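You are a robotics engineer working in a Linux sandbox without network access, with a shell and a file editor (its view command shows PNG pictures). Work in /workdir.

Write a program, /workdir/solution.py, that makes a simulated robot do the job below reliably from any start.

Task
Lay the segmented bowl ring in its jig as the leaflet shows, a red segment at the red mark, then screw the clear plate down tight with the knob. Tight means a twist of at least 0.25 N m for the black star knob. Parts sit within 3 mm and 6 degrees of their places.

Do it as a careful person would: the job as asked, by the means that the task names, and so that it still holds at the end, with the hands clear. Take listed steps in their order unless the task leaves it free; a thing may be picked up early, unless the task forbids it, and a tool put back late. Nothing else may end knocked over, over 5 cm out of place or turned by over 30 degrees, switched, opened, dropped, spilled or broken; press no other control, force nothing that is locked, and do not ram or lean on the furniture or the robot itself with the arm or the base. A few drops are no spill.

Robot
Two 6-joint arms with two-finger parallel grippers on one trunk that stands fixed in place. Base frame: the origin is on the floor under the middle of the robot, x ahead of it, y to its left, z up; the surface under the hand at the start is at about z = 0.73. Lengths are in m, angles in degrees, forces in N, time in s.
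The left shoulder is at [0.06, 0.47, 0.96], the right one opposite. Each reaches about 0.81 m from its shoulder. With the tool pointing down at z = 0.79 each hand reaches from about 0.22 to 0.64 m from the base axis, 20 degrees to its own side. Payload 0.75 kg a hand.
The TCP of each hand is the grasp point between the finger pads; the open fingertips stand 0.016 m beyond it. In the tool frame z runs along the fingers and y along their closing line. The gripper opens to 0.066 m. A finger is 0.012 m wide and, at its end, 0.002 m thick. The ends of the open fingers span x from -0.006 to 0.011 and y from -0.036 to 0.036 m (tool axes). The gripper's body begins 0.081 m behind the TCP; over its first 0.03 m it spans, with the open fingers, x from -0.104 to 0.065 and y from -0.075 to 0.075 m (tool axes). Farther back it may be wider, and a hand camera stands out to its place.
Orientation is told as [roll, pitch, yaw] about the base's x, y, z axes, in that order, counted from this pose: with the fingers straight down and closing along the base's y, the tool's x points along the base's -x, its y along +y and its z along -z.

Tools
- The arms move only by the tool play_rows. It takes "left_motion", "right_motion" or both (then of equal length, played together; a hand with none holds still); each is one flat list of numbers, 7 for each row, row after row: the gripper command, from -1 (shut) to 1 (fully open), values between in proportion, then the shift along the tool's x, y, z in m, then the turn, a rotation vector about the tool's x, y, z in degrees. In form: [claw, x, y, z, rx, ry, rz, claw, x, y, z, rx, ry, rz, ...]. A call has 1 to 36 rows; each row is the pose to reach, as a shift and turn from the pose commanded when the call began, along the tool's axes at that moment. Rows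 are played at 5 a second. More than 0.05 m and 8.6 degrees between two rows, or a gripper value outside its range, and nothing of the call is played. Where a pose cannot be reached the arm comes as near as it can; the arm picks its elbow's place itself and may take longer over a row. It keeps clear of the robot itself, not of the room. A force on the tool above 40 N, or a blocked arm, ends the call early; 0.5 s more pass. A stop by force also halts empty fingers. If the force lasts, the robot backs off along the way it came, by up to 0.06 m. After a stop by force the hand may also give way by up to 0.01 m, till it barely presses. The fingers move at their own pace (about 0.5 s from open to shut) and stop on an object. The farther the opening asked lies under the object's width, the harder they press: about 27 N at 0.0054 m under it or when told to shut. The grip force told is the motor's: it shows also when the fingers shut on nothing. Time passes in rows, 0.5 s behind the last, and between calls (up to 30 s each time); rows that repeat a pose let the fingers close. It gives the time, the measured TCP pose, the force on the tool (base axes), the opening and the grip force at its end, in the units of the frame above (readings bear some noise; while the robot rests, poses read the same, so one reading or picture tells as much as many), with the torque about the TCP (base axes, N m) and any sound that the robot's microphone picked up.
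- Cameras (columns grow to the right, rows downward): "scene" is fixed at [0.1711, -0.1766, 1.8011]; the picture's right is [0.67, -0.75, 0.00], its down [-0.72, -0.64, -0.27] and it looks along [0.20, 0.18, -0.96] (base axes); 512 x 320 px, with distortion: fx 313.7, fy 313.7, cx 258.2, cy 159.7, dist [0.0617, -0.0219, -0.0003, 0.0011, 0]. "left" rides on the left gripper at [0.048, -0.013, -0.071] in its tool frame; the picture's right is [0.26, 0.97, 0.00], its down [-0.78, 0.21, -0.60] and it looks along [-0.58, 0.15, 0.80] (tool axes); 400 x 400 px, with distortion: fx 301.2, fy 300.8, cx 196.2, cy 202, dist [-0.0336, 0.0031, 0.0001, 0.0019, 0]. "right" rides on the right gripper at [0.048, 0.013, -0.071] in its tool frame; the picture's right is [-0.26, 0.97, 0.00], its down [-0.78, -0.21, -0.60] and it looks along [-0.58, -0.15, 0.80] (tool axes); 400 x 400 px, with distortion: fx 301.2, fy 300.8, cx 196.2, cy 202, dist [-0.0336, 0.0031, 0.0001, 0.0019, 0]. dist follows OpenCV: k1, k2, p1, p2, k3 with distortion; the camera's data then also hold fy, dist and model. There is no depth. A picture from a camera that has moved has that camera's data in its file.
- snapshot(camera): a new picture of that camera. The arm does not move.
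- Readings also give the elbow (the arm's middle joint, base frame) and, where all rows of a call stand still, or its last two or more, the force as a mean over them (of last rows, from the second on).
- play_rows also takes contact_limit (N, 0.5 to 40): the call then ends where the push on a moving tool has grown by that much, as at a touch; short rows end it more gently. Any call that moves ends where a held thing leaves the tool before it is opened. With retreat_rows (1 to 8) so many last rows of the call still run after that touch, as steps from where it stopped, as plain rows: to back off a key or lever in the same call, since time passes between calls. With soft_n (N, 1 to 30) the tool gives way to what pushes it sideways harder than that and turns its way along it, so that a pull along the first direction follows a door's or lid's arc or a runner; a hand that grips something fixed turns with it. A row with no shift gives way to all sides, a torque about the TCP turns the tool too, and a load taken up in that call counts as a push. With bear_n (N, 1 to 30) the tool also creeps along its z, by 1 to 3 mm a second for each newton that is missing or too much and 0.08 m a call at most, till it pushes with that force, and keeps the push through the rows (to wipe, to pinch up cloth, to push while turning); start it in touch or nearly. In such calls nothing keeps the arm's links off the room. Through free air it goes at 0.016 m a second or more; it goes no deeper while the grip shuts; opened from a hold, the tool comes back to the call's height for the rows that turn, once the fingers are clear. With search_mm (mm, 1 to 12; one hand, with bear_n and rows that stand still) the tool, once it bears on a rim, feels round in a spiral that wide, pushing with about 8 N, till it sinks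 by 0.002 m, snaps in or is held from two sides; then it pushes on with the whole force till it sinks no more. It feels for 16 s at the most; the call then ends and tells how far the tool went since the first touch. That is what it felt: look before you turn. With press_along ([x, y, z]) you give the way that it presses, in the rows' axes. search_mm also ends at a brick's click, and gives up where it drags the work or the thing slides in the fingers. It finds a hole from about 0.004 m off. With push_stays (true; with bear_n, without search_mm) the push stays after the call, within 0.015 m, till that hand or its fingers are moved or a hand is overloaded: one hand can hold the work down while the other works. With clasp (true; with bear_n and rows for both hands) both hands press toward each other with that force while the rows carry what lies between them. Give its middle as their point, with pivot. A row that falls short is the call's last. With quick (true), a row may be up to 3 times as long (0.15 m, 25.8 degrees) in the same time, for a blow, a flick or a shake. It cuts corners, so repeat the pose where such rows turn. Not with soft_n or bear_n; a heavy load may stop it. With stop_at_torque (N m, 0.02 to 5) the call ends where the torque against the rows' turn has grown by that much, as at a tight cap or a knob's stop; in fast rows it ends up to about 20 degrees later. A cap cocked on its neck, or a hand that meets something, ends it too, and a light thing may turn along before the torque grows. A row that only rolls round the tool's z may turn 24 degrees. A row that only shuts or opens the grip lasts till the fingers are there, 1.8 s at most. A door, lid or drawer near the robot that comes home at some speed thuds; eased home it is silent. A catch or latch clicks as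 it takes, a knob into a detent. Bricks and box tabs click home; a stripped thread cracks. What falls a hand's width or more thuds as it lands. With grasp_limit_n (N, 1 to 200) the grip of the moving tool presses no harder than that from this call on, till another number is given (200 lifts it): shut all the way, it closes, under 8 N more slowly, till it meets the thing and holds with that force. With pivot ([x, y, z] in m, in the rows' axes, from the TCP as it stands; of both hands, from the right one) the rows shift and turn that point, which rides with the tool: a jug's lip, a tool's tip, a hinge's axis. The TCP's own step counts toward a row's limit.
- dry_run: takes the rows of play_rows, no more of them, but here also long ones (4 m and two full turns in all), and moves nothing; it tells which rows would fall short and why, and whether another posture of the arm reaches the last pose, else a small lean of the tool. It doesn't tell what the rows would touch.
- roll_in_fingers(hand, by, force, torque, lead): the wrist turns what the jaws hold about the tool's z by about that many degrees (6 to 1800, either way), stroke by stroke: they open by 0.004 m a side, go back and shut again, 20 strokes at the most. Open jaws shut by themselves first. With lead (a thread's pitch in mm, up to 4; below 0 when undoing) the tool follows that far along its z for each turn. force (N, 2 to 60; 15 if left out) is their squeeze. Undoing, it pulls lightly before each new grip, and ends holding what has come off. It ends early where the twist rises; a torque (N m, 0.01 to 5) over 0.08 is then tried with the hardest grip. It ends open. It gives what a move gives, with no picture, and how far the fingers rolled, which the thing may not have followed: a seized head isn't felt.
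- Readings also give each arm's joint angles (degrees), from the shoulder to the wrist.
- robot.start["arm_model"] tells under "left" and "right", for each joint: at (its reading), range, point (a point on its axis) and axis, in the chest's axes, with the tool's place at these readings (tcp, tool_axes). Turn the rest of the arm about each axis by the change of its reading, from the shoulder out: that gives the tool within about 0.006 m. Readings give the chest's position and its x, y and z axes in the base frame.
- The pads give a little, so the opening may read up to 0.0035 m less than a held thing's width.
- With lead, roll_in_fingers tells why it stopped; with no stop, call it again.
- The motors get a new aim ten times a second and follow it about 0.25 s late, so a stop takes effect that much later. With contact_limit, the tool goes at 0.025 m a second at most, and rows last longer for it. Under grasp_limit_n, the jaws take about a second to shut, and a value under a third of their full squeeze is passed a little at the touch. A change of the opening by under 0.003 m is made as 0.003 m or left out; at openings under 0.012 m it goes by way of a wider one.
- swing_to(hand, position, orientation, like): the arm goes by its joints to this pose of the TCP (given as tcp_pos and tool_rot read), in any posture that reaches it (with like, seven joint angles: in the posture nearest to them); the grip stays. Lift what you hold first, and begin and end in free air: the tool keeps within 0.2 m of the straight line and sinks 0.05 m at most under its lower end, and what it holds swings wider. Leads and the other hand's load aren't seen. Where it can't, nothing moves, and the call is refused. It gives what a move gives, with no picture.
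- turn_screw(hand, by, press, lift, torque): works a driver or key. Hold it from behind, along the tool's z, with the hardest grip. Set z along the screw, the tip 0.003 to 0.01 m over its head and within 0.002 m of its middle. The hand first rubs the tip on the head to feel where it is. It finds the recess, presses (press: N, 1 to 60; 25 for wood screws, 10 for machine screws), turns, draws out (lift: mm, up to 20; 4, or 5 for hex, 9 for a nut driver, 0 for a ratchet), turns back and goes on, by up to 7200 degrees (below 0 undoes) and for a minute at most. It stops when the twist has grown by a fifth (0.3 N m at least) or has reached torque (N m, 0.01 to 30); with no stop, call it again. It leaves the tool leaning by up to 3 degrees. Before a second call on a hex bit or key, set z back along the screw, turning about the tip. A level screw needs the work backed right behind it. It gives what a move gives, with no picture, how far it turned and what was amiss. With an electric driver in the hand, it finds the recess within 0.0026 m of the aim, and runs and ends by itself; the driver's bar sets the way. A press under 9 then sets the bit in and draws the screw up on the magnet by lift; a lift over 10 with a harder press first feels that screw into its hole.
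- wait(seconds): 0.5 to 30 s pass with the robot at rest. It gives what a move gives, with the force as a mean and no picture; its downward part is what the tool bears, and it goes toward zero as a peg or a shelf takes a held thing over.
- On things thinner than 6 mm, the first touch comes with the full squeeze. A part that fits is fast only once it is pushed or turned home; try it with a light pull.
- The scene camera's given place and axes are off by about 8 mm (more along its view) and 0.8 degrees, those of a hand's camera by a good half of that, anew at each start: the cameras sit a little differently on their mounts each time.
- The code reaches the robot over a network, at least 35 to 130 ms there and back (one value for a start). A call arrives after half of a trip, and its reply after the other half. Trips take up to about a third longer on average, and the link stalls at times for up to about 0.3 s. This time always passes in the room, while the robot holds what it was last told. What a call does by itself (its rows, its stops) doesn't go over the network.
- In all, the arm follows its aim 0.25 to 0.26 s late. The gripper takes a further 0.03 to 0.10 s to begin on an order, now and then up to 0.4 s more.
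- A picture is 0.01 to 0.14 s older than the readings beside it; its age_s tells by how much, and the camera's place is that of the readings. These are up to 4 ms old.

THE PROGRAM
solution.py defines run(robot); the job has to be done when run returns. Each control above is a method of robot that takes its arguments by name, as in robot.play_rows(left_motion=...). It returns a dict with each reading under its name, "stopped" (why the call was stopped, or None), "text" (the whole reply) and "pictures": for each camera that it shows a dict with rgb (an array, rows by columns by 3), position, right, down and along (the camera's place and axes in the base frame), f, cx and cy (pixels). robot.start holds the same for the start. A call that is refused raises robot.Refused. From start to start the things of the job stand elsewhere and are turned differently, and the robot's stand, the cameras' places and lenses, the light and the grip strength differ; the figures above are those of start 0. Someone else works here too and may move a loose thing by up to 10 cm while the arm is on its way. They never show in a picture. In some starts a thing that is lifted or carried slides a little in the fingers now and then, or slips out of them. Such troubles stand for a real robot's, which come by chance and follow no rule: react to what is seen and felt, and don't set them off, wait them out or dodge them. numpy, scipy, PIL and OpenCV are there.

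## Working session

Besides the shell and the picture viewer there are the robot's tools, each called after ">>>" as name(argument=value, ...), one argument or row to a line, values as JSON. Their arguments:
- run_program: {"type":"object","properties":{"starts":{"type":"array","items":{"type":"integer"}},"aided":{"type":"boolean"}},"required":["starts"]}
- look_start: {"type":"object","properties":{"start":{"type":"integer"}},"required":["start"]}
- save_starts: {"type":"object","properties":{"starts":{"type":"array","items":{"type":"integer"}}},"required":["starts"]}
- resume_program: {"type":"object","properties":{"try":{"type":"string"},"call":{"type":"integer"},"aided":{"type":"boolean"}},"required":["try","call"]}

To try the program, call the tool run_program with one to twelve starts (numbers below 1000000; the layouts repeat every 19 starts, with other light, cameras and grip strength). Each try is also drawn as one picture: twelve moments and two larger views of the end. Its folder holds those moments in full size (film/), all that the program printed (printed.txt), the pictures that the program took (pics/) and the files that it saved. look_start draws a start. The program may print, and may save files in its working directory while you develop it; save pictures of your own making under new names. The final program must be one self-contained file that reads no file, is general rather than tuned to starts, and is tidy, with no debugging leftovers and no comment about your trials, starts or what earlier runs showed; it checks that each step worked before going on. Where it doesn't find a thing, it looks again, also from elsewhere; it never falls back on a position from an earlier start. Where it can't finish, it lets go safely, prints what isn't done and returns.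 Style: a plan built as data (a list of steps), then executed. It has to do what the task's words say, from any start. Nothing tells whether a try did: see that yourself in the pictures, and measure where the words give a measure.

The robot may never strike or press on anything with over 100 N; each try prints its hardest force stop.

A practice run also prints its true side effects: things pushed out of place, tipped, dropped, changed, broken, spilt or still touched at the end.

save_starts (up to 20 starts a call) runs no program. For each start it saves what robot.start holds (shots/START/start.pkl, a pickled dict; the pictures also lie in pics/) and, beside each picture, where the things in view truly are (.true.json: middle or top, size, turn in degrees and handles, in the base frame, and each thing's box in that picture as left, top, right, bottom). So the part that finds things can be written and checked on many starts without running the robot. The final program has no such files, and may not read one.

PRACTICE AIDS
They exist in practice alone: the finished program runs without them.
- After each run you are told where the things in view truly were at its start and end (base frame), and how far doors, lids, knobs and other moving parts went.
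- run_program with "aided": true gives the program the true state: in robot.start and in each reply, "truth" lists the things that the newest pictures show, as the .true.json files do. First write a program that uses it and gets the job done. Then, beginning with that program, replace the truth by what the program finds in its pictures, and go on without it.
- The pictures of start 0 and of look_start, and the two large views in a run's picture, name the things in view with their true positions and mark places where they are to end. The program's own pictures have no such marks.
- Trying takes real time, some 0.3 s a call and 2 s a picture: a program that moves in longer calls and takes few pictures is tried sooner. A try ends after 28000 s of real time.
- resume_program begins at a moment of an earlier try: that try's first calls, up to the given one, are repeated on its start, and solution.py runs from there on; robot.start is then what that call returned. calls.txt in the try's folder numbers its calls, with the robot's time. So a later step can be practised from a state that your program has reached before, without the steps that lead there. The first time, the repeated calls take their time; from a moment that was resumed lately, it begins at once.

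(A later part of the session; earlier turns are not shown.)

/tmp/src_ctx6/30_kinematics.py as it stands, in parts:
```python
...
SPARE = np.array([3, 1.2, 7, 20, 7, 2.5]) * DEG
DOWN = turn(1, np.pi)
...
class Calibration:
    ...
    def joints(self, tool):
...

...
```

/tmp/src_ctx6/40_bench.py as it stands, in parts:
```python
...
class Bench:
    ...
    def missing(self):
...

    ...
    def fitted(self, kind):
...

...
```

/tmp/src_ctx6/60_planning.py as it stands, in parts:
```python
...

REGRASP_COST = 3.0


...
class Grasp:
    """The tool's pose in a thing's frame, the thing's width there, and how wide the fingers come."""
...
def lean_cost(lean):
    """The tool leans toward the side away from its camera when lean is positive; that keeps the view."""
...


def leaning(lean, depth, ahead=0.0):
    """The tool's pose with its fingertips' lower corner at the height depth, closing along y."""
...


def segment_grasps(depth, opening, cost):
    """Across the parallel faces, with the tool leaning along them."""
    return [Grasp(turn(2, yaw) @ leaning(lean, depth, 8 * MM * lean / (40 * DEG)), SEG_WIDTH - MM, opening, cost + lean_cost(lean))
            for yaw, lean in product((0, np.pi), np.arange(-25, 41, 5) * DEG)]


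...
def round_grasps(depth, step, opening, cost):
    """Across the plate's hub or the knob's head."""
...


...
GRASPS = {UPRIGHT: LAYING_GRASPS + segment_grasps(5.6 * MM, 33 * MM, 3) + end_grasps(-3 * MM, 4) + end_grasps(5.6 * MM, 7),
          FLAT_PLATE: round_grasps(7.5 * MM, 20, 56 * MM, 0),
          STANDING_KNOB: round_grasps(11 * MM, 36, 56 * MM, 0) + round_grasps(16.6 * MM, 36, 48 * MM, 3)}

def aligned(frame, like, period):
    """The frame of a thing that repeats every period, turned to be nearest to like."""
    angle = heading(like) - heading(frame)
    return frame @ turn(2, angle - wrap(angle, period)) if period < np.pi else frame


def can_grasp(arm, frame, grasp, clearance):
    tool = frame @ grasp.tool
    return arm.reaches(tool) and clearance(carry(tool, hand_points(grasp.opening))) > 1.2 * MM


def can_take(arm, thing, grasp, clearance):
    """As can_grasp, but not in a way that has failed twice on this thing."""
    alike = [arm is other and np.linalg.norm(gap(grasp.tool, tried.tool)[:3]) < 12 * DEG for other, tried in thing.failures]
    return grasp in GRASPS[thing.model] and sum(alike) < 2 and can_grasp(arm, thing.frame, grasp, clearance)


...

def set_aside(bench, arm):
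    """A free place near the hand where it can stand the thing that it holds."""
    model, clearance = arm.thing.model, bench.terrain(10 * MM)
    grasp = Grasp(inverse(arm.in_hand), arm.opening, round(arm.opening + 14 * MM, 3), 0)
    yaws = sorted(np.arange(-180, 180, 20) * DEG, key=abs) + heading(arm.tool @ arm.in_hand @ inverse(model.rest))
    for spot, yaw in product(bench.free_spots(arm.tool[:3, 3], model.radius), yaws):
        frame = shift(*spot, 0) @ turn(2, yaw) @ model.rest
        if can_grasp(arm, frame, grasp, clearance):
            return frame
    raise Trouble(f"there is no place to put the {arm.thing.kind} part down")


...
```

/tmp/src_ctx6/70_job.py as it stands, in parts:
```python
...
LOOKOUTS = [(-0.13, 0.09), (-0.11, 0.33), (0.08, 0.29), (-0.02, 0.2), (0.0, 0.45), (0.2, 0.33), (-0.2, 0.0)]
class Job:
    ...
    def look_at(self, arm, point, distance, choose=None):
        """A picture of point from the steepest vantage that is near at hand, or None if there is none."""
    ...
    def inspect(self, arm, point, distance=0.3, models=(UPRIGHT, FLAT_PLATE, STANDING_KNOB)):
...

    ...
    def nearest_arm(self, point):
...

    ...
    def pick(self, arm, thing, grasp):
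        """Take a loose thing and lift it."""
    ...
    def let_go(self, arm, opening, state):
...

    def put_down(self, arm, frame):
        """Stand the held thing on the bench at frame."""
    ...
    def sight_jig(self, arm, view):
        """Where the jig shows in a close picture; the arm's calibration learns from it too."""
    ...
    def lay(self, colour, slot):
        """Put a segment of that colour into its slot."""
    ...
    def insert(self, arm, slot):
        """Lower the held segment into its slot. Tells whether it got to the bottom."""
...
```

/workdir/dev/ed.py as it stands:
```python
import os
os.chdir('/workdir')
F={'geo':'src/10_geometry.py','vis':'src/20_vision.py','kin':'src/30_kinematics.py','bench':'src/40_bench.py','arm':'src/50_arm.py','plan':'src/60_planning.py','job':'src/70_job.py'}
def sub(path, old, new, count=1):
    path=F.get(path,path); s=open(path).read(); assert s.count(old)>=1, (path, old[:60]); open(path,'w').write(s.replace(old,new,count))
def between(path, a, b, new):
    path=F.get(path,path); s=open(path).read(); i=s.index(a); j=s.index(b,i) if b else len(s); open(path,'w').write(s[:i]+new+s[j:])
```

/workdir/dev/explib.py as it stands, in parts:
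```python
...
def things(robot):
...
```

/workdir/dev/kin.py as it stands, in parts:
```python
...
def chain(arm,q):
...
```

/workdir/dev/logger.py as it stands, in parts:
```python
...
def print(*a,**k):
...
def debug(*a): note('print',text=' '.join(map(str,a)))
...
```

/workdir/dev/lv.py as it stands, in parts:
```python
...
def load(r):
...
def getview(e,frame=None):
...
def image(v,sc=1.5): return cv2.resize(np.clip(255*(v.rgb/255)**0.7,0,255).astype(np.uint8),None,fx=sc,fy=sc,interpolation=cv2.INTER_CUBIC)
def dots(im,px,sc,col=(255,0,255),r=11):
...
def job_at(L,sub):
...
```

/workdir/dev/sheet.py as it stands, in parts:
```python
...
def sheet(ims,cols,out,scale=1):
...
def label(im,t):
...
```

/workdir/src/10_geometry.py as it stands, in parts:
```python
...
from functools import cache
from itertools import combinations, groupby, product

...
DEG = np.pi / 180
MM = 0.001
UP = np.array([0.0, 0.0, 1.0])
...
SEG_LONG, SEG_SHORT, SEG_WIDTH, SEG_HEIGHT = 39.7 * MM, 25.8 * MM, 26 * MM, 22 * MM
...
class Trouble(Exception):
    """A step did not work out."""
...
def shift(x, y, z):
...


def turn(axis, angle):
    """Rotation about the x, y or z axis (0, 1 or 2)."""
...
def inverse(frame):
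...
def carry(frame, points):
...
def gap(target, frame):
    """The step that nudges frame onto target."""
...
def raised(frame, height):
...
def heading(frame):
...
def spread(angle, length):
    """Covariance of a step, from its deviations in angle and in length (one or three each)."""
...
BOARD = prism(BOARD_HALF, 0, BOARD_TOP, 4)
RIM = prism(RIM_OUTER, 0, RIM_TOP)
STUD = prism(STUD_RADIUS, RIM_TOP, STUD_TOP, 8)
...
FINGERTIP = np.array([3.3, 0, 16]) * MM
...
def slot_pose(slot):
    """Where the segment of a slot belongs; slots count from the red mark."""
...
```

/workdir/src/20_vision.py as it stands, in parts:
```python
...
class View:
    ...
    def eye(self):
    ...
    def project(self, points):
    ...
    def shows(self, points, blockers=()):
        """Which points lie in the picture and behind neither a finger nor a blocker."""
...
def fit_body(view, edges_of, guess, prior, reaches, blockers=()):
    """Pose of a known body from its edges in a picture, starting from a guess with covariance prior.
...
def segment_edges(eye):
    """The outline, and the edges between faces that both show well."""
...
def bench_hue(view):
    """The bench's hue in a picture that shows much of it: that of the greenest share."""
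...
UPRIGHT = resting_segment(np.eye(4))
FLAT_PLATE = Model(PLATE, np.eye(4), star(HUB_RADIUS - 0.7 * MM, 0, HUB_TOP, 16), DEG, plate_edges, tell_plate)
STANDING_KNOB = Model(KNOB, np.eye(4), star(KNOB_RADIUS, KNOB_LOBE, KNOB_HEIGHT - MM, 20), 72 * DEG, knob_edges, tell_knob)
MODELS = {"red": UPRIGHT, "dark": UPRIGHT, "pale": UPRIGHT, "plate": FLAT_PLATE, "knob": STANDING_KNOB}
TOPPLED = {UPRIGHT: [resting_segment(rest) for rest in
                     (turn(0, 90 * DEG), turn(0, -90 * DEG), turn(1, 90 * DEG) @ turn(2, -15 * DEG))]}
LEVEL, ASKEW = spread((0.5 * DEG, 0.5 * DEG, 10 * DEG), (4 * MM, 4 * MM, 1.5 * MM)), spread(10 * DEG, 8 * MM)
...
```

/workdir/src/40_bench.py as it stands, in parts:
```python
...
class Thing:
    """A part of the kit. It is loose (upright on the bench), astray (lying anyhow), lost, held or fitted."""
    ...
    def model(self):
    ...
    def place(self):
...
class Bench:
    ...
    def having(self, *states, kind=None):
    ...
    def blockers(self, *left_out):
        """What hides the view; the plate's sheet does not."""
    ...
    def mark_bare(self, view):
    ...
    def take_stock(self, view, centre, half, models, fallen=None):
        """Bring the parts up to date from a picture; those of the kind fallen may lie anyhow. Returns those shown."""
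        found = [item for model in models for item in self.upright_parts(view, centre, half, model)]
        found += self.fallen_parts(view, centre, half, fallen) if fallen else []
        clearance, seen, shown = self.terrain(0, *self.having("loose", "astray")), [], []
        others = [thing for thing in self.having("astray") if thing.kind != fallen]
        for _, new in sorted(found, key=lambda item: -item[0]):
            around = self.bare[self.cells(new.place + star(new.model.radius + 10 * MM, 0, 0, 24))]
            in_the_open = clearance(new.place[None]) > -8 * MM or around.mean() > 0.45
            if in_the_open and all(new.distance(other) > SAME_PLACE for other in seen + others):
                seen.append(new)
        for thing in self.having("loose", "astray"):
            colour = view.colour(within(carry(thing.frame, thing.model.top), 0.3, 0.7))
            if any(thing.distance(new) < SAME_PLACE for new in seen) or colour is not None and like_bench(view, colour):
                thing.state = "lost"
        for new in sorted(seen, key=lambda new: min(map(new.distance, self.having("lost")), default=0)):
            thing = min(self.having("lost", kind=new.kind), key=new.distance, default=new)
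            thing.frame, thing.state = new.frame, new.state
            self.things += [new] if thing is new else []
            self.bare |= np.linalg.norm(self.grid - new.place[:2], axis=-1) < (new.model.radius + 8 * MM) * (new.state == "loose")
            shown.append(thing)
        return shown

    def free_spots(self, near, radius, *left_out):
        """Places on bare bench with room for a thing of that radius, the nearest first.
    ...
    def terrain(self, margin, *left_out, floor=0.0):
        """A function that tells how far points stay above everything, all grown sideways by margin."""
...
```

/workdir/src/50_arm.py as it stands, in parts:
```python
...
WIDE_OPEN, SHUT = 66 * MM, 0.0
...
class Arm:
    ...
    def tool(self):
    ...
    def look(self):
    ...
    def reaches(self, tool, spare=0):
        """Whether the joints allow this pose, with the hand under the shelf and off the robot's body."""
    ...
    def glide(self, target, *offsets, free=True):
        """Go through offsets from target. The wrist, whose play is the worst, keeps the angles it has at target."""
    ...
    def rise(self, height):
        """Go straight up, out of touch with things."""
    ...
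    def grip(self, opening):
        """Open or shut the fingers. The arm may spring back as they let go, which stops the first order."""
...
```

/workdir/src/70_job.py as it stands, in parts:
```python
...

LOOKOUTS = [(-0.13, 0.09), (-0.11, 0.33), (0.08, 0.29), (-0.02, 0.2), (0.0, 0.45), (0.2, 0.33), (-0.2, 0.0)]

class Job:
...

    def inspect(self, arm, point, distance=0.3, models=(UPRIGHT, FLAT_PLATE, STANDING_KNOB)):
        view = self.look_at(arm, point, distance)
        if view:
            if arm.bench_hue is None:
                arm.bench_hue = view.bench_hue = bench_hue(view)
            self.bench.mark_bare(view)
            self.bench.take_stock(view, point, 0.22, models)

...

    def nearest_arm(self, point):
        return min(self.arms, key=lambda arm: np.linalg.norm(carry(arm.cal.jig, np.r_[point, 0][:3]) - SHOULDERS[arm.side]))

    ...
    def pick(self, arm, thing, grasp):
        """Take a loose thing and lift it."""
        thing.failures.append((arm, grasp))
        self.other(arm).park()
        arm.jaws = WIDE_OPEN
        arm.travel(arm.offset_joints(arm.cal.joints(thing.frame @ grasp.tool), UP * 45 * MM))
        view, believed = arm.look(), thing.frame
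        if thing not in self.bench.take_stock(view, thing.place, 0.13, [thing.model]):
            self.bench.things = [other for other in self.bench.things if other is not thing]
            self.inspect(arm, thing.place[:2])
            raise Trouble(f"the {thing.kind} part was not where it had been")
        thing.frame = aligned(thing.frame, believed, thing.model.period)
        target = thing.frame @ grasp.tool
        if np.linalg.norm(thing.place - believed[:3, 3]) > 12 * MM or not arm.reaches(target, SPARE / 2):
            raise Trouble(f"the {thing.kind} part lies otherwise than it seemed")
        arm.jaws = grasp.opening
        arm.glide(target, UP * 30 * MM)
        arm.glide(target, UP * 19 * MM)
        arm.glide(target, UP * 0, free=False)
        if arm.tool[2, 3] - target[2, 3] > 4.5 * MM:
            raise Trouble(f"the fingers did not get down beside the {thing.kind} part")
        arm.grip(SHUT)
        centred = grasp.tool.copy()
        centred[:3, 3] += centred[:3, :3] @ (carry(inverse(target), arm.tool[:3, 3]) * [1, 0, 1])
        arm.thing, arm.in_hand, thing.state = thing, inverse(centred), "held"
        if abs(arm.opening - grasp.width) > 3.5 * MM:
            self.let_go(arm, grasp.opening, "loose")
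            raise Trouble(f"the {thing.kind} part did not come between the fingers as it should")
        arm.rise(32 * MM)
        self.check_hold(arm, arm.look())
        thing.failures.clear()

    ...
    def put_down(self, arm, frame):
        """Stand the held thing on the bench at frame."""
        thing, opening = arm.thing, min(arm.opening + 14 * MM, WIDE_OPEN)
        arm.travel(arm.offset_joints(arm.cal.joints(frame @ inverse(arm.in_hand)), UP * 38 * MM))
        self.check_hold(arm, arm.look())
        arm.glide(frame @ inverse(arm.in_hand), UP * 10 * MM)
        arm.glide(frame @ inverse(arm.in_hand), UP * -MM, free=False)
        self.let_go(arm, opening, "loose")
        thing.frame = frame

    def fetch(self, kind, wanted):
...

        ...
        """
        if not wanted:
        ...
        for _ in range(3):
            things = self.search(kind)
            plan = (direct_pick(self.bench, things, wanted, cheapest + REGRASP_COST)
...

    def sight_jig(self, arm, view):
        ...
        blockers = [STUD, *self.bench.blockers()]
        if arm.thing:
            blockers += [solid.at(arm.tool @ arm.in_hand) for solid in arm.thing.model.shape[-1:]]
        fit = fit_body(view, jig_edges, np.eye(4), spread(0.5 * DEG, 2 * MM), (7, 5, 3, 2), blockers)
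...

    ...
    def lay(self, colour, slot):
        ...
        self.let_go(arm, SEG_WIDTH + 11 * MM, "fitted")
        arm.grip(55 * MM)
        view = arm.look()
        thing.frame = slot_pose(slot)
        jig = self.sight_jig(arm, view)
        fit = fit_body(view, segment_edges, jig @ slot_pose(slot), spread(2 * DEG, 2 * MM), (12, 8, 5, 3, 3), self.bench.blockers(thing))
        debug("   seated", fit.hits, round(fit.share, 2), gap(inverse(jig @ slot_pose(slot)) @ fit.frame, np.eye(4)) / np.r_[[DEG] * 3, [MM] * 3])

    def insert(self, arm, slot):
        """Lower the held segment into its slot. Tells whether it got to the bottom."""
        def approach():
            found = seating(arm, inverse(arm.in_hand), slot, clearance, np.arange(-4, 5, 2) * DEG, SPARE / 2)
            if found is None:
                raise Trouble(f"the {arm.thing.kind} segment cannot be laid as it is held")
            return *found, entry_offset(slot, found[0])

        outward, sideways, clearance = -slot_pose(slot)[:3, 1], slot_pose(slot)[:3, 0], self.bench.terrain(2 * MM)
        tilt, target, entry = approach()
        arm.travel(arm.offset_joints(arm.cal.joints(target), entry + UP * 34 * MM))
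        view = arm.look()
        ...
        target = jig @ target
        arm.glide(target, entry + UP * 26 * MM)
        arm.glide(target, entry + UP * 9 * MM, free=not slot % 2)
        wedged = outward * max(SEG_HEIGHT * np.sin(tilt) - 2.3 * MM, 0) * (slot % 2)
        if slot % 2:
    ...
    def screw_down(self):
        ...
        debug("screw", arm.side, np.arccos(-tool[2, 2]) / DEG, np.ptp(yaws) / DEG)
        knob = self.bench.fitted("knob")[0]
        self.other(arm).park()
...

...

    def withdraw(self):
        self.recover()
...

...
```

```bash
cd /workdir && python3 - <<'EOF'
import sys; sys.path.insert(0,'dev')
from ed import *
sub('bench','''            in_the_open = clearance(new.place[None]) > -8 * MM or around.mean() > 0.45
''','''            in_the_open = clearance(new.place[None] * [1, 1, new.state == "astray"]) > -8 * MM or around.mean() > 0.45
''')
between('plan','def aligned(','def can_grasp','''def rescue_grasps():
    """For a segment that lies anyhow, from either of its flat faces. Those that lean far can stand it up again."""
    def toward(attitude, depth):
        return attitude @ DOWN @ shift(*-FINGERTIP) @ shift(0, 0, depth)

    grasps = []
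    for flip, (depth, shallow) in product((turn(1, 0), turn(1, np.pi)), ((3 * MM, 0), (-3 * MM, 3))):
        for yaw, lean in product(np.arange(4) * np.pi / 2, np.arange(-60, 81, 10) * DEG):
            across_ends = abs(np.sin(yaw)) > 0.5
            grasps.append(Grasp(flip @ toward(turn(2, yaw) @ turn(1, lean), depth), *(36.5 * MM, 54 * MM) if across_ends
                                else (SEG_WIDTH - MM, 42 * MM), shallow + 2 * across_ends + (lean < -25 * DEG)))
        grasps += [Grasp(flip @ toward(turn(0, np.pi / 2) @ turn(1, 0) @ turn(1, 0) @ turn(1, lean), depth),
                         SEG_HEIGHT - MM, 38 * MM, shallow + 12) for lean in np.arange(0, 360, 15) * DEG]
    return grasps


RESCUE_GRASPS = {UPRIGHT: rescue_grasps(), FLAT_PLATE: round_grasps(12 * MM, 20, 62 * MM, 0),
                 STANDING_KNOB: GRASPS[STANDING_KNOB]}


def aligned(frame, like, model):
    """Of the frames that tell the same pose of a symmetric thing, the one nearest to like."""
    twins = [turn(2, angle) for angle in np.arange(0, 2 * np.pi, model.period)] + [turn(1, np.pi)] * (model is UPRIGHT)
    return max((frame @ twin for twin in twins), key=lambda twin: (twin[:3, :3] * like[:3, :3]).sum())


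''')
sub('plan','turn(0, np.pi / 2) @ turn(1, 0) @ turn(1, 0) @ turn(1, lean)','turn(0, np.pi / 2) @ turn(1, lean)')
sub('plan','return grasp in GRASPS[thing.model] and sum(alike)','return sum(alike)')
between('plan','def set_aside','SLACK =','''def rescue(bench, thing, arms):
    """The best (arm, thing, grasp) to lift a thing that lies anyhow, or None."""
    def cost(grasp):
        across, closing, pointing = (thing.frame @ grasp.tool)[2, :3]
        return grasp.cost + lean_cost(np.arctan2(across, -pointing)) + (closing / 0.2) ** 2

    clearance = bench.terrain(2 * MM, thing)
    return next(((arm, thing, grasp) for grasp, arm in product(sorted(RESCUE_GRASPS[thing.model], key=cost), arms)
                 if cost(grasp) < 22 and can_take(arm, thing, grasp, clearance)), None)


def landing(model, in_hand):
    """The pose over the origin in which a held thing is set down: as level as the tool's lean allows."""
    frames = {lean: leaning(lean, 0) @ in_hand for lean in np.arange(-25, 41) * DEG}
    frame = frames[min(frames, key=lambda lean: np.arccos(min(abs(frames[lean][2, 2]), 1)) + 0.2 * abs(lean))]
    lowest = min(carry(frame, solid.corners)[:, 2].min() for solid in model.shape)
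    return shift(*-frame[:2, 3], -lowest) @ frame


def set_aside(bench, arm):
    """A free place near the hand where it can stand the thing that it holds."""
    rest, clearance = landing(arm.thing.model, arm.in_hand), bench.terrain(10 * MM)
    grasp = Grasp(inverse(arm.in_hand), arm.opening, round(arm.opening + 14 * MM, 3), 0)
    yaws = sorted(np.arange(-180, 180, 20) * DEG, key=abs) + heading(arm.tool @ arm.in_hand @ inverse(rest))
    for spot, yaw in product(bench.free_spots(arm.tool[:3, 3], arm.thing.model.radius + 8 * MM), yaws):
        frame = shift(*spot, 0) @ turn(2, yaw) @ rest
        if can_grasp(arm, frame, grasp, clearance):
            return frame
    raise Trouble(f"there is no place to put the {arm.thing.kind} part down")


''')
# ---------- job
between('job','    def inspect(self','    def nearest_arm','''    def inspect(self, arm, point, distance=0.3, fallen=None):
        view = self.look_at(arm, point, distance)
        if view:
            if arm.bench_hue is None:
                arm.bench_hue = view.bench_hue = bench_hue(view)
            self.bench.mark_bare(view)
            self.bench.take_stock(view, point, 0.75 * distance, dict.fromkeys(MODELS.values()), fallen)

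    def survey(self, side):
        for x, y in LOOKOUTS[:3]:
            self.inspect(self.arms[side == "left"], (x, y if side == "left" else -y))

    def search(self, thing, points):
        """Look at the points, from far and then from near, till a lost thing shows."""
        for distance, point in product((0.28, 0.19), points):
            if thing.state == "lost":
                self.inspect(self.nearest_arm(point), point, distance, thing.kind)
        if thing.state == "lost":
            self.bench.things.remove(thing)

    def gather(self, kind):
        """The loose parts of a kind, once the lost parts are looked for and those astray are stood on the bench."""
        for _ in range(12):
            lost = self.bench.having("lost")
            rescues = (rescue(self.bench, thing, self.arms) for thing in self.bench.having("astray"))
            if lost:
                self.search(lost[0], lost[0].place[:2] + AROUND)
            elif plan := next(filter(None, rescues), None):
                self.pick(*plan)
                self.put_down(plan[0], set_aside(self.bench, plan[0]))
            elif self.bench.having("loose", kind=kind):
                return self.bench.having("loose", kind=kind)
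            elif self.bench.having("astray", kind=kind):
                break
            else:
                self.bench.things.append(missing := Thing(kind, np.eye(4), "lost"))
                self.search(missing, [(x, y * side) for x, y in LOOKOUTS for side in (-1, 1)])
                if missing.state == "lost":
                    raise Trouble(f"no {kind} part was found")
        raise Trouble(f"no {kind} part lies so that it can be used")

''')
sub('job','(0.2, 0.33), (-0.2, 0.0)]','(0.2, 0.33), (-0.2, 0.0), (0.0, 0.03)]\nAROUND = np.array([(0, 0), (-0.1, 0), (0.1, 0), (0, -0.1), (0, 0.1)])')
between('job','''        if thing not in self.bench.take_stock(view, thing.place, 0.13''','''        arm.jaws = grasp.opening''','''        fallen = thing.kind if thing.state == "astray" else None
        if thing not in self.bench.take_stock(view, thing.place, 0.04 if fallen else 0.13, [thing.model], fallen):
            thing.state = "lost"
            raise Trouble(f"the {thing.kind} part was not where it had been")
        thing.frame = aligned(thing.frame, believed, thing.model)
        target, moved = thing.frame @ grasp.tool, gap(thing.frame, believed)
        if np.linalg.norm(moved[3:]) > 12 * MM or np.linalg.norm(moved[:3]) > 15 * DEG or not arm.reaches(target, SPARE / 2):
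            raise Trouble(f"the {thing.kind} part lies otherwise than it seemed")
''')
sub('job','''self.let_go(arm, grasp.opening, "loose")''','''self.let_go(arm, grasp.opening, "lost")''')
sub('job','''        """Stand the held thing on the bench at frame."""''','''        """Stand the held thing on the bench at frame. One that is let go aslant has to be looked for."""''')
sub('job','''        self.let_go(arm, opening, "loose")
        thing.frame = frame''','''        self.let_go(arm, opening, "loose" if frame[2, 2] > np.cos(5 * DEG) else "lost")
        thing.frame = frame''')
sub('job','things = self.search(kind)','things = self.gather(kind)')
between('job','        arm.grip(55 * MM)\n        view','    def insert','''        thing.frame = slot_pose(slot)
        arm.grip(55 * MM)
        views = chain([arm.look()], (self.look_at(arm, thing.place, distance) for distance in (0.16, 0.22)))
        if not any(self.seated(arm, thing, view) for view in views if view):
            thing.state = "lost"
            raise Trouble(f"the {colour} segment does not sit in its slot")

    def seated(self, arm, thing, view):
        """Whether a picture shows a segment where it is meant to be."""
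        meant = self.sight_jig(arm, view) @ thing.frame
        fit = fit_body(view, segment_edges, meant, spread(2 * DEG, 2 * MM), (12, 8, 5, 3, 3), self.bench.blockers(thing))
        miss = gap(fit.frame, meant)
        debug("   seated", fit.hits, round(fit.share, 2), gap(inverse(meant) @ fit.frame, np.eye(4)) / np.r_[[DEG] * 3, [MM] * 3])
        return fit.share > 0.5 and np.linalg.norm(miss[3:]) < 3 * MM and np.linalg.norm(miss[:3]) < 6 * DEG

''')
sub('geo','from itertools import combinations','from itertools import chain, combinations')
between('job','        arm.glide(target, entry + UP * 26 * MM)','        wedged =','''        for lift in (29 * MM, 26 * MM):
            arm.glide(target, entry + UP * lift)
        arm.glide(target, entry + UP * 9 * MM, free=not slot % 2)
        if arm.tool[2, 3] - target[2, 3] > 16 * MM:
            debug("landed")
            arm.rise(15 * MM)
            return False
''')
sub('job','self.bench.fitted("knob")[0]','self.bench.having("fitted", kind="knob")[0]')
between('job','            if arm.thing:\n                if arm.opening < 12','    def withdraw','''            if arm.thing and arm.opening < 12 * MM:
                self.let_go(arm, WIDE_OPEN, "lost")
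            elif arm.thing:
                self.put_down(arm, set_aside(self.bench, arm))

''')
EOF
grep -n "def job_at" -A6 dev/lv.py; ls runs | tail -30
```

```text
50:def job_at(L,sub):
51-    import io,zlib
52-    e=[e for e in L['log'] if e['kind']=='step' and sub in f"{e['name']}{e['args']}"][0]
53-    class U(pickle.Unpickler):
54-        def persistent_load(s,k): return None if k=='robot' else LAYING_GRASPS[0] if k=='grasp' else globals()[k]
55-    job=Job.__new__(Job); job.__dict__.update(U(io.BytesIO(zlib.decompress(e['state']))).load()); job.bench.grid=Bench().grid; return job
024_start28
025_start19
025_start20
025_start22
025_start25
025_start28
025_start30
025_start31
025_start32
025_start33
025_start34
026_start38
026_start39
026_start40
026_start41
026_start42
026_start43
026_start44
026_start45
026_start46
026_start47
026_start48
026_start49
027_start45
028_start45
029_start45
030_start46
031_start46
032_start46
033_start46
```

```bash
cd /workdir && cat > dev/t24.py <<'EOF'
# feasibility of rescue for random toppled poses
from lv import *
import time
rng=np.random.default_rng(0)
for run in ['026_start38','026_start41','026_start44','026_start47','026_start48']:
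    L=load(run); job=job_at(L,"lay('red', 0)"); b=job.bench
    out=[]; t0=time.time()
    segs=[t for t in b.things if t.model is UPRIGHT]
    for t in segs:
        old=t.frame
        for k,m in enumerate(TOPPLED[UPRIGHT]):
            t.frame=shift(*(old[:2,3]+rng.normal(0,.005,2)),0)@turn(2,rng.uniform(0,7))@m.rest; t.state='astray'
            p=rescue(b,t,job.arms)
            if not p: out.append('--'); continue
            arm,_,g=p; arm.thing,arm.in_hand,arm.opening=t,inverse(g.tool),g.width; q=arm.q; arm.q=arm.cal.joints(raised(t.frame@g.tool,.03)); t.state='held'
            try: f=set_aside(b,arm); tilt=np.arccos(min(1,abs(f[2,2])))/DEG; d=np.linalg.norm(f[:2,3]-old[:2,3])
            except Trouble: tilt=-1
            tl=t.frame@g.tool
            out.append('%d:%d/%d'%(k,np.arctan2(tl[2,0],-tl[2,2])/DEG,tilt)); arm.q=q; arm.thing=None
        t.frame=old; t.state='loose'
    print(run,round(time.time()-t0),' '.join(out))
EOF
python3 dev/t24.py
```

```text
026_start38 7 0:-10/40 1:-10/40 2:-10/39 0:-10/40 1:-10/40 2:-10/39 0:-10/40 1:-10/40 2:-10/39 0:-10/40 1:-10/40 2:-10/39 0:-10/40 1:-10/40 2:-10/40 0:-10/40 1:-10/40 2:-10/39 0:-10/40 1:-10/40 2:-10/39 0:-10/40 1:-10/40 2:-10/39 0:0/90 1:14/90 2:-10/39 0:-10/40 1:-10/40 2:-10/39 0:-10/40 1:-10/40 2:-10/39
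026_start41 7 0:-10/40 1:-10/40 2:-10/39 0:-10/40 1:-10/40 2:-10/39 0:-10/40 1:-10/40 2:-10/39 0:-10/40 1:-10/40 2:-10/39 0:-10/40 1:-10/40 2:-10/39 0:-10/40 1:-10/40 2:-10/39 0:-10/40 1:-10/40 2:-10/39 0:-10/40 1:-10/40 2:-10/39 0:-10/40 1:-10/40 2:-10/39 0:-10/40 1:-10/40 2:-10/39 0:-10/40 1:-10/40 2:-10/39 0:-10/40 1:-10/40 2:-10/39
026_start44 7 0:-10/40 1:-10/40 2:-10/39 0:-10/40 1:-10/40 2:-10/39 0:-10/40 1:-10/40 2:-10/39 0:-10/40 1:-10/40 2:-10/39 0:-10/40 -- 2:0/90 0:-10/40 1:-10/40 2:-10/39 0:-10/40 1:-10/40 2:-10/39 0:-10/40 1:-10/40 2:-10/39 0:-10/40 1:-10/40 2:-10/39 0:-10/40 1:-10/40 2:-10/39 0:-10/40 1:-10/40 2:-10/39 0:-10/40 1:-10/40 2:-10/39
026_start47 7 0:-10/40 1:-10/40 2:-10/39 0:-10/40 1:-10/40 2:-10/39 0:-10/40 1:-10/40 2:-10/39 0:-10/40 1:0/90 2:-10/39 0:-10/40 1:-10/40 2:-10/39 0:-10/40 1:-10/40 2:-10/39 0:-10/40 1:-10/40 2:-10/39 0:-10/40 1:-10/40 2:-10/39 0:-10/40 1:-10/40 2:-10/39 0:-10/40 1:-10/40 2:-10/39 0:-10/40 1:-10/40 2:-10/39 0:-10/40 1:-10/40 2:-10/39
026_start48 6 0:-10/40 1:0/90 2:-10/40 0:-10/40 1:-10/40 2:-10/40 0:-10/40 1:-10/40 2:-10/39 0:-10/40 1:-10/40 2:-10/39 0:-20/29 1:29/34 2:-20/29 0:-10/40 1:-10/40 2:-10/39 0:-10/40 1:-10/40 2:-10/39 0:-10/40 1:-10/40 2:-10/39 0:-10/40 1:-10/40 2:-10/40 0:39/25 1:-20/29 2:-10/39 0:-10/40 1:-10/40 2:-10/39
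```

```bash
cd /workdir && python3 - <<'EOF'
import sys; sys.path.insert(0,'dev')
from ed import *
between('plan','def rescue_grasps','RESCUE_GRASPS =','''def rescue_grasps():
    """For a segment that lies anyhow. One that has toppled is best taken aslant, so that it can be stood up again."""
    grasps = []
    for flip, (depth, cost) in product((turn(1, 0), turn(1, np.pi)), ((3 * MM, 0), (-3 * MM, 3))):
        tip = DOWN @ shift(*-FINGERTIP) @ shift(0, 0, depth)
        for yaw, lean in product((0, np.pi), np.arange(-60, 81, 10) * DEG):
            aslant = ((lean - np.clip(lean, *LEANS)) / (20 * DEG)) ** 2
            grasps += [Grasp(flip @ turn(2, yaw) @ turn(1, lean) @ tip, SEG_WIDTH - MM, 42 * MM, cost + aslant),
                       Grasp(flip @ turn(2, yaw + np.pi / 2) @ turn(1, lean) @ tip, 36.5 * MM, 54 * MM, cost + aslant + 2)]
        grasps += [Grasp(flip @ turn(0, np.pi / 2) @ turn(1, lean) @ tip, SEG_HEIGHT - MM, 38 * MM, cost + 14)
                   for lean in np.arange(0, 360, 15) * DEG]
    return grasps


''')
sub('plan','REGRASP_COST = 3.0','REGRASP_COST = 3.0\nLEANS = (-25 * DEG, 40 * DEG)')
sub('plan','for lean in np.arange(-25, 41) * DEG}','for lean in np.linspace(*LEANS, 66)}')
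sub('plan','product((0, np.pi), np.arange(-25, 41, 5) * DEG)]','product((0, np.pi), np.linspace(*LEANS, 14))]')
EOF
python3 dev/t24.py | cut -c1-250
cat > dev/t25.py <<'EOF'
# false strays in survey pictures
from lv import *
import time,copy
for run in sys.argv[1:]:
    L=load(run); t0=time.time(); c=0
    for n,e in L['looks'].items():
        if not e['who'].startswith('inspect'): continue
        st=[s for s in L['log'] if s['kind']=='step' and s['n']>n][0]
        v=getview(e); 
        if v.bench_hue is None: v.bench_hue=bench_hue(v)
        s=v.eye+v.frame[:3,2]*(-v.eye[2]/v.frame[2,2])
        for kind in (['pale','dark','red'][c%3],['plate','knob'][c%2]):
            job=job_at(L,"lay('red', 0)"); b=job.bench; before=[(t,t.frame) for t in b.things]
            b.take_stock(v,s[:2],0.21,dict.fromkeys(MODELS.values()),kind)
            for t in b.things:
                if t.state!='loose': print(run,n,kind,t.kind,t.state,t.place/MM,'tilt %.0f'%(np.arccos(min(1,abs(t.frame[2,2])))/DEG),'nearest',min((round(np.linalg.norm(f[:3,3]-t.place)/MM),o.kind) for o,f in before))
        c+=1
    print(run,c,'%.1f s'%((time.time()-t0)/c))
EOF
(python3 dev/t25.py 026_start38 026_start39 026_start40 026_start41 > /tmp/a1.txt 2>&1 &  OMP_NUM_THREADS=1 python3 dev/t25.py 026_start42 026_start43 026_start44 026_start45 > /tmp/a2.txt 2>&1; wait); cat /tmp/a1.txt /tmp/a2.txt
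```

```text
026_start38 6 0:-20/29 1:-20/29 2:-20/29 0:-20/29 1:-20/29 2:-20/29 0:-20/29 1:-20/29 2:-20/29 0:-20/29 1:-20/29 2:-20/29 0:-20/29 1:-20/29 2:40/24 0:-20/29 1:-20/29 2:-20/29 0:-20/29 1:-20/29 2:-20/29 0:-20/29 1:-20/29 2:-20/29 0:0/90 1:14/90 2:-20/
026_start41 7 0:-20/29 1:-20/29 2:-20/29 0:-20/29 1:-20/29 2:-20/29 0:-20/29 1:-20/29 2:-20/29 0:-20/29 1:-20/29 2:-20/29 0:-20/29 1:-20/29 2:-10/39 0:-20/29 1:-20/29 2:-20/29 0:-20/29 1:-20/29 2:-20/29 0:-20/29 1:-20/29 2:-20/29 0:-20/29 1:-20/29 2:
026_start44 7 0:-20/29 1:-20/29 2:-20/29 0:-20/29 1:-20/29 2:-20/29 0:-10/40 1:-20/29 2:-20/29 0:-20/29 1:-20/29 2:-20/29 0:-20/29 -- 2:0/90 0:-20/29 1:-20/29 2:-20/29 0:-20/29 1:-20/29 2:-20/29 0:-20/29 1:-20/29 2:-20/29 0:-20/29 1:-20/29 2:-20/29 0
026_start47 7 0:-20/29 1:-20/29 2:-20/29 0:-20/29 1:-20/29 2:-20/29 0:-20/29 1:39/25 2:-20/29 0:-20/29 1:0/90 2:-10/39 0:-20/29 1:-20/29 2:-20/29 0:-20/29 1:-20/29 2:-20/29 0:-20/29 1:-20/29 2:-20/29 0:-20/29 1:-20/29 2:-20/29 0:-20/29 1:-20/29 2:-20
026_start48 7 0:-20/29 1:0/90 2:-20/29 0:-20/29 1:-20/29 2:-10/40 0:-20/29 1:-20/29 2:-20/29 0:-20/29 1:-20/29 2:-20/29 0:-20/29 1:39/25 2:-20/29 0:-20/29 1:-20/29 2:39/25 0:-20/29 1:-20/29 2:-20/29 0:-20/29 1:-20/29 2:-20/29 0:-20/29 1:-20/29 2:-20/
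Traceback (most recent call last):
  File "/workdir/dev/t25.py", line 18, in <module>
    print(run,c,'%.1f s'%((time.time()-t0)/c))
                          ~~~~~~~~~~~~~~~~^~
ZeroDivisionError: float division by zero
Traceback (most recent call last):
  File "/workdir/dev/t25.py", line 18, in <module>
    print(run,c,'%.1f s'%((time.time()-t0)/c))
                          ~~~~~~~~~~~~~~~~^~
ZeroDivisionError: float division by zero
```

```bash
cd /workdir && sed -i "s/if not e\['who'\].startswith('inspect')/if 'inspect' not in e['who']/" dev/t25.py && export OMP_NUM_THREADS=1 && (python3 dev/t25.py 026_start38 026_start39 026_start40 026_start41 > /tmp/a1.txt 2>&1 &  python3 dev/t25.py 026_start42 026_start43 026_start44 026_start45 > /tmp/a2.txt 2>&1; wait); cat /tmp/a1.txt /tmp/a2.txt
```

```text
026_start38 23 pale pale astray [ -30.1 -128.7   11.5] tilt 12 nearest (71, 'pale')
026_start38 304 pale dark lost [-151.  -132.5   10.4] tilt 0 nearest (0, 'dark')
026_start38 304 pale dark lost [  48.7 -313.9   10.6] tilt 0 nearest (0, 'dark')
026_start38 304 pale pale astray [  4.1 -61.7  17.9] tilt 5 nearest (140, 'pale')
026_start38 304 pale pale astray [ 49.1 -31.   34.2] tilt 1 nearest (161, 'knob')
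026_start38 304 plate dark lost [-151.  -132.5   10.4] tilt 0 nearest (0, 'dark')
026_start38 304 plate dark lost [  48.7 -313.9   10.6] tilt 0 nearest (0, 'dark')
026_start38 304 plate pale lost [-128.5   66.2   11.7] tilt 0 nearest (0, 'pale')
026_start38 7 9.3 s
026_start39 53 pale pale astray [-166.1  206.1   10. ] tilt 6 nearest (2, 'pale')
026_start39 6 10.4 s
026_start40 31 pale pale astray [-131.4  128.4   30.7] tilt 7 nearest (24, 'pale')
026_start40 31 pale pale astray [ -55.2 -128.7   34.7] tilt 10 nearest (27, 'pale')
026_start40 31 pale pale astray [-130.8  111.5   49.7] tilt 7 nearest (49, 'pale')
026_start40 33 dark dark astray [  22.  -306.1   29.6] tilt 9 nearest (23, 'dark')
026_start40 60 pale pale astray [-131.3  144.     7.9] tilt 10 nearest (4, 'pale')
026_start40 6 12.1 s
026_start41 29 pale pale astray [-172.5 -209.7   11. ] tilt 1 nearest (2, 'pale')
026_start41 31 dark dark astray [-170.2 -175.6   41.4] tilt 9 nearest (41, 'dark')
026_start41 58 pale pale astray [-175.9   52.5    2.5] tilt 12 nearest (10, 'pale')
026_start41 62 red red astray [-51.6 221.5  30.9] tilt 6 nearest (25, 'red')
026_start41 6 13.1 s
026_start42 30 pale pale astray [ -51.3 -151.4    7.1] tilt 10 nearest (5, 'pale')
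026_start42 30 pale pale astray [ -55.5 -142.9   34.1] tilt 17 nearest (24, 'pale')
026_start42 60 dark dark astray [-117.4  170.2   47.8] tilt 88 nearest (47, 'dark')
026_start42 6 10.4 s
026_start43 28 pale pale astray [-123.6 -171.2    9.7] tilt 7 nearest (3, 'pale')
026_start43 28 pale pale astray [-170.6  -27.8    8.6] tilt 15 nearest (4, 'pale')
026_start43 30 dark dark astray [-119.9 -279.6   46.2] tilt 2 nearest (37, 'dark')
026_start43 54 pale pale astray [-121.5   50.1    7.1] tilt 7 nearest (4, 'pale')
026_start43 58 red red astray [  3.6 214.3  32.2] tilt 88 nearest (26, 'red')
026_start43 6 10.2 s
026_start44 26 pale pale astray [ -47.5 -121.6   10.9] tilt 1 nearest (1, 'pale')
026_start44 55 pale pale astray [-108.2  160.7   10.3] tilt 1 nearest (1, 'pale')
026_start44 408 pale dark lost [-179.7  -20.9   10.5] tilt 0 nearest (0, 'dark')
026_start44 408 pale dark lost [-177.9 -141.5   10.6] tilt 0 nearest (0, 'dark')
026_start44 408 pale pale lost [-131.3 -215.    11. ] tilt 0 nearest (0, 'pale')
026_start44 408 pale pale astray [ 10.3 -58.1  13.9] tilt 3 nearest (86, 'pale')
026_start44 408 plate dark lost [-179.7  -20.9   10.5] tilt 0 nearest (0, 'dark')
026_start44 408 plate dark lost [-177.9 -141.5   10.6] tilt 0 nearest (0, 'dark')
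026_start44 408 plate pale lost [-131.3 -215.    11. ] tilt 0 nearest (0, 'pale')
026_start44 408 plate pale lost [ -48.2 -121.2   11.1] tilt 0 nearest (0, 'pale')
026_start44 7 12.8 s
026_start45 56 pale pale astray [ -6.  124.5  30.5] tilt 7 nearest (20, 'pale')
026_start45 392 pale pale lost [ -19.8 -175.    10.6] tilt 0 nearest (0, 'pale')
026_start45 392 pale dark lost [-168.3  -50.    10.1] tilt 0 nearest (0, 'dark')
026_start45 392 pale pale lost [-167.2 -246.3   10.9] tilt 0 nearest (0, 'pale')
026_start45 392 pale dark lost [-165.3   41.    10.8] tilt 0 nearest (0, 'dark')
026_start45 392 pale pale lost [-109.4  159.6   10.8] tilt 0 nearest (0, 'pale')
026_start45 392 plate pale lost [ -19.8 -175.    10.6] tilt 0 nearest (0, 'pale')
026_start45 392 plate dark lost [-168.3  -50.    10.1] tilt 0 nearest (0, 'dark')
026_start45 392 plate pale lost [-167.2 -246.3   10.9] tilt 0 nearest (0, 'pale')
026_start45 392 plate dark lost [-165.3   41.    10.8] tilt 0 nearest (0, 'dark')
026_start45 392 plate pale lost [-109.4  159.6   10.8] tilt 0 nearest (0, 'pale')
026_start45 7 12.1 s
```

```bash
cd /workdir && cat > dev/t26.py <<'EOF'
from lv import *
cases=[('026_start38',23,'pale'),('026_start39',53,'pale'),('026_start40',31,'pale'),('026_start40',33,'dark'),('026_start41',31,'dark'),('026_start41',62,'red'),('026_start42',30,'pale'),('026_start42',60,'dark'),('026_start43',58,'red'),('026_start43',30,'dark'),('026_start45',56,'pale'),('026_start44',26,'pale')]
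ims=[]
for run,n,kind in cases:
    L=load(run); e=L['looks'][n]; v=getview(e)
    if v.bench_hue is None: v.bench_hue=bench_hue(v)
    s=v.eye+v.frame[:3,2]*(-v.eye[2]/v.frame[2,2])
    job=job_at(L,"lay('red', 0)"); b=job.bench; b.take_stock(v,s[:2],0.21,dict.fromkeys(MODELS.values()),kind); im=image(v,1.0)
    for t in b.having('astray'):
        P=carry(t.frame,segment_edges(carry(inverse(t.frame),v.eye))[0]); sh=v.shows(P,[BOARD,RIM,STUD]); dots(im,v.project(P),1.0)
        f=fit_body(v,segment_edges,t.frame,ASKEW,(2,),[BOARD,RIM,STUD]); print(run,n,t.place/MM,len(P),sh.sum(),f.hits,'%.2f'%f.share,np.sqrt(np.diag(f.covariance))/U,'dist %.0f'%(np.linalg.norm(t.place-v.eye)/MM))
    ims.append(label(im,f'{run[-2:]} {n}'))
sheet(ims,4,'a.png')
EOF
python3 dev/t26.py
```

```text
026_start38 23 [ -30.1 -128.7   11.5] 52 49 49 1.00 [7.8 6.9 1.7 1.8 1.8 3.2] dist 296
026_start39 53 [-166.1  206.1   10. ] 91 91 90 0.99 [1.1 1.5 0.9 0.5 0.7 2.5] dist 305
026_start40 31 [-131.4  128.4   30.7] 91 62 57 0.92 [1.5 1.8 1.7 0.6 4.5 5.5] dist 364
026_start40 31 [ -55.2 -128.7   34.7] 91 91 74 0.81 [1.7 1.4 1.1 1.  0.3 2.1] dist 284
026_start40 31 [-130.8  111.5   49.7] 117 71 59 0.83 [1.5 2.2 1.6 0.4 3.4 4. ] dist 338
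026_start40 33 [  22.  -306.1   29.6] 117 83 58 0.70 [1.9 2.4 1.4 4.2 0.4 6.2] dist 318
026_start41 31 [-170.2 -175.6   41.4] 91 72 65 0.90 [1.4 2.2 1.6 0.9 2.2 2.9] dist 323
026_start41 62 [-51.6 221.5  30.9] 117 46 41 0.89 [2.8 2.2 1.2 4.  2.6 6.2] dist 330
026_start42 30 [ -51.3 -151.4    7.1] 78 71 71 1.00 [2.2 1.2 1.2 0.3 0.5 2.4] dist 294
026_start42 30 [ -55.5 -142.9   34.1] 91 75 62 0.83 [1.2 1.8 0.9 0.4 0.4 2.6] dist 266
026_start42 60 [-117.4  170.2   47.8] 117 117 97 0.83 [1.  0.8 1.1 0.3 1.7 2.5] dist 307
026_start43 58 [  3.6 214.3  32.2] 78 66 58 0.88 [1.5 1.1 1.  0.4 0.8 3.1] dist 276
026_start43 30 [-119.9 -279.6   46.2] 91 91 41 0.45 [6.2 4.4 1.6 1.  1.7 3.6] dist 260
026_start45 56 [ -6.  124.5  30.5] 91 58 40 0.69 [2.6 2.7 1.6 1.9 1.4 7. ] dist 282
026_start44 26 [ -47.5 -121.6   10.9] 91 82 64 0.78 [1.6 2.9 1.1 0.7 0.4 2.7] dist 292
```

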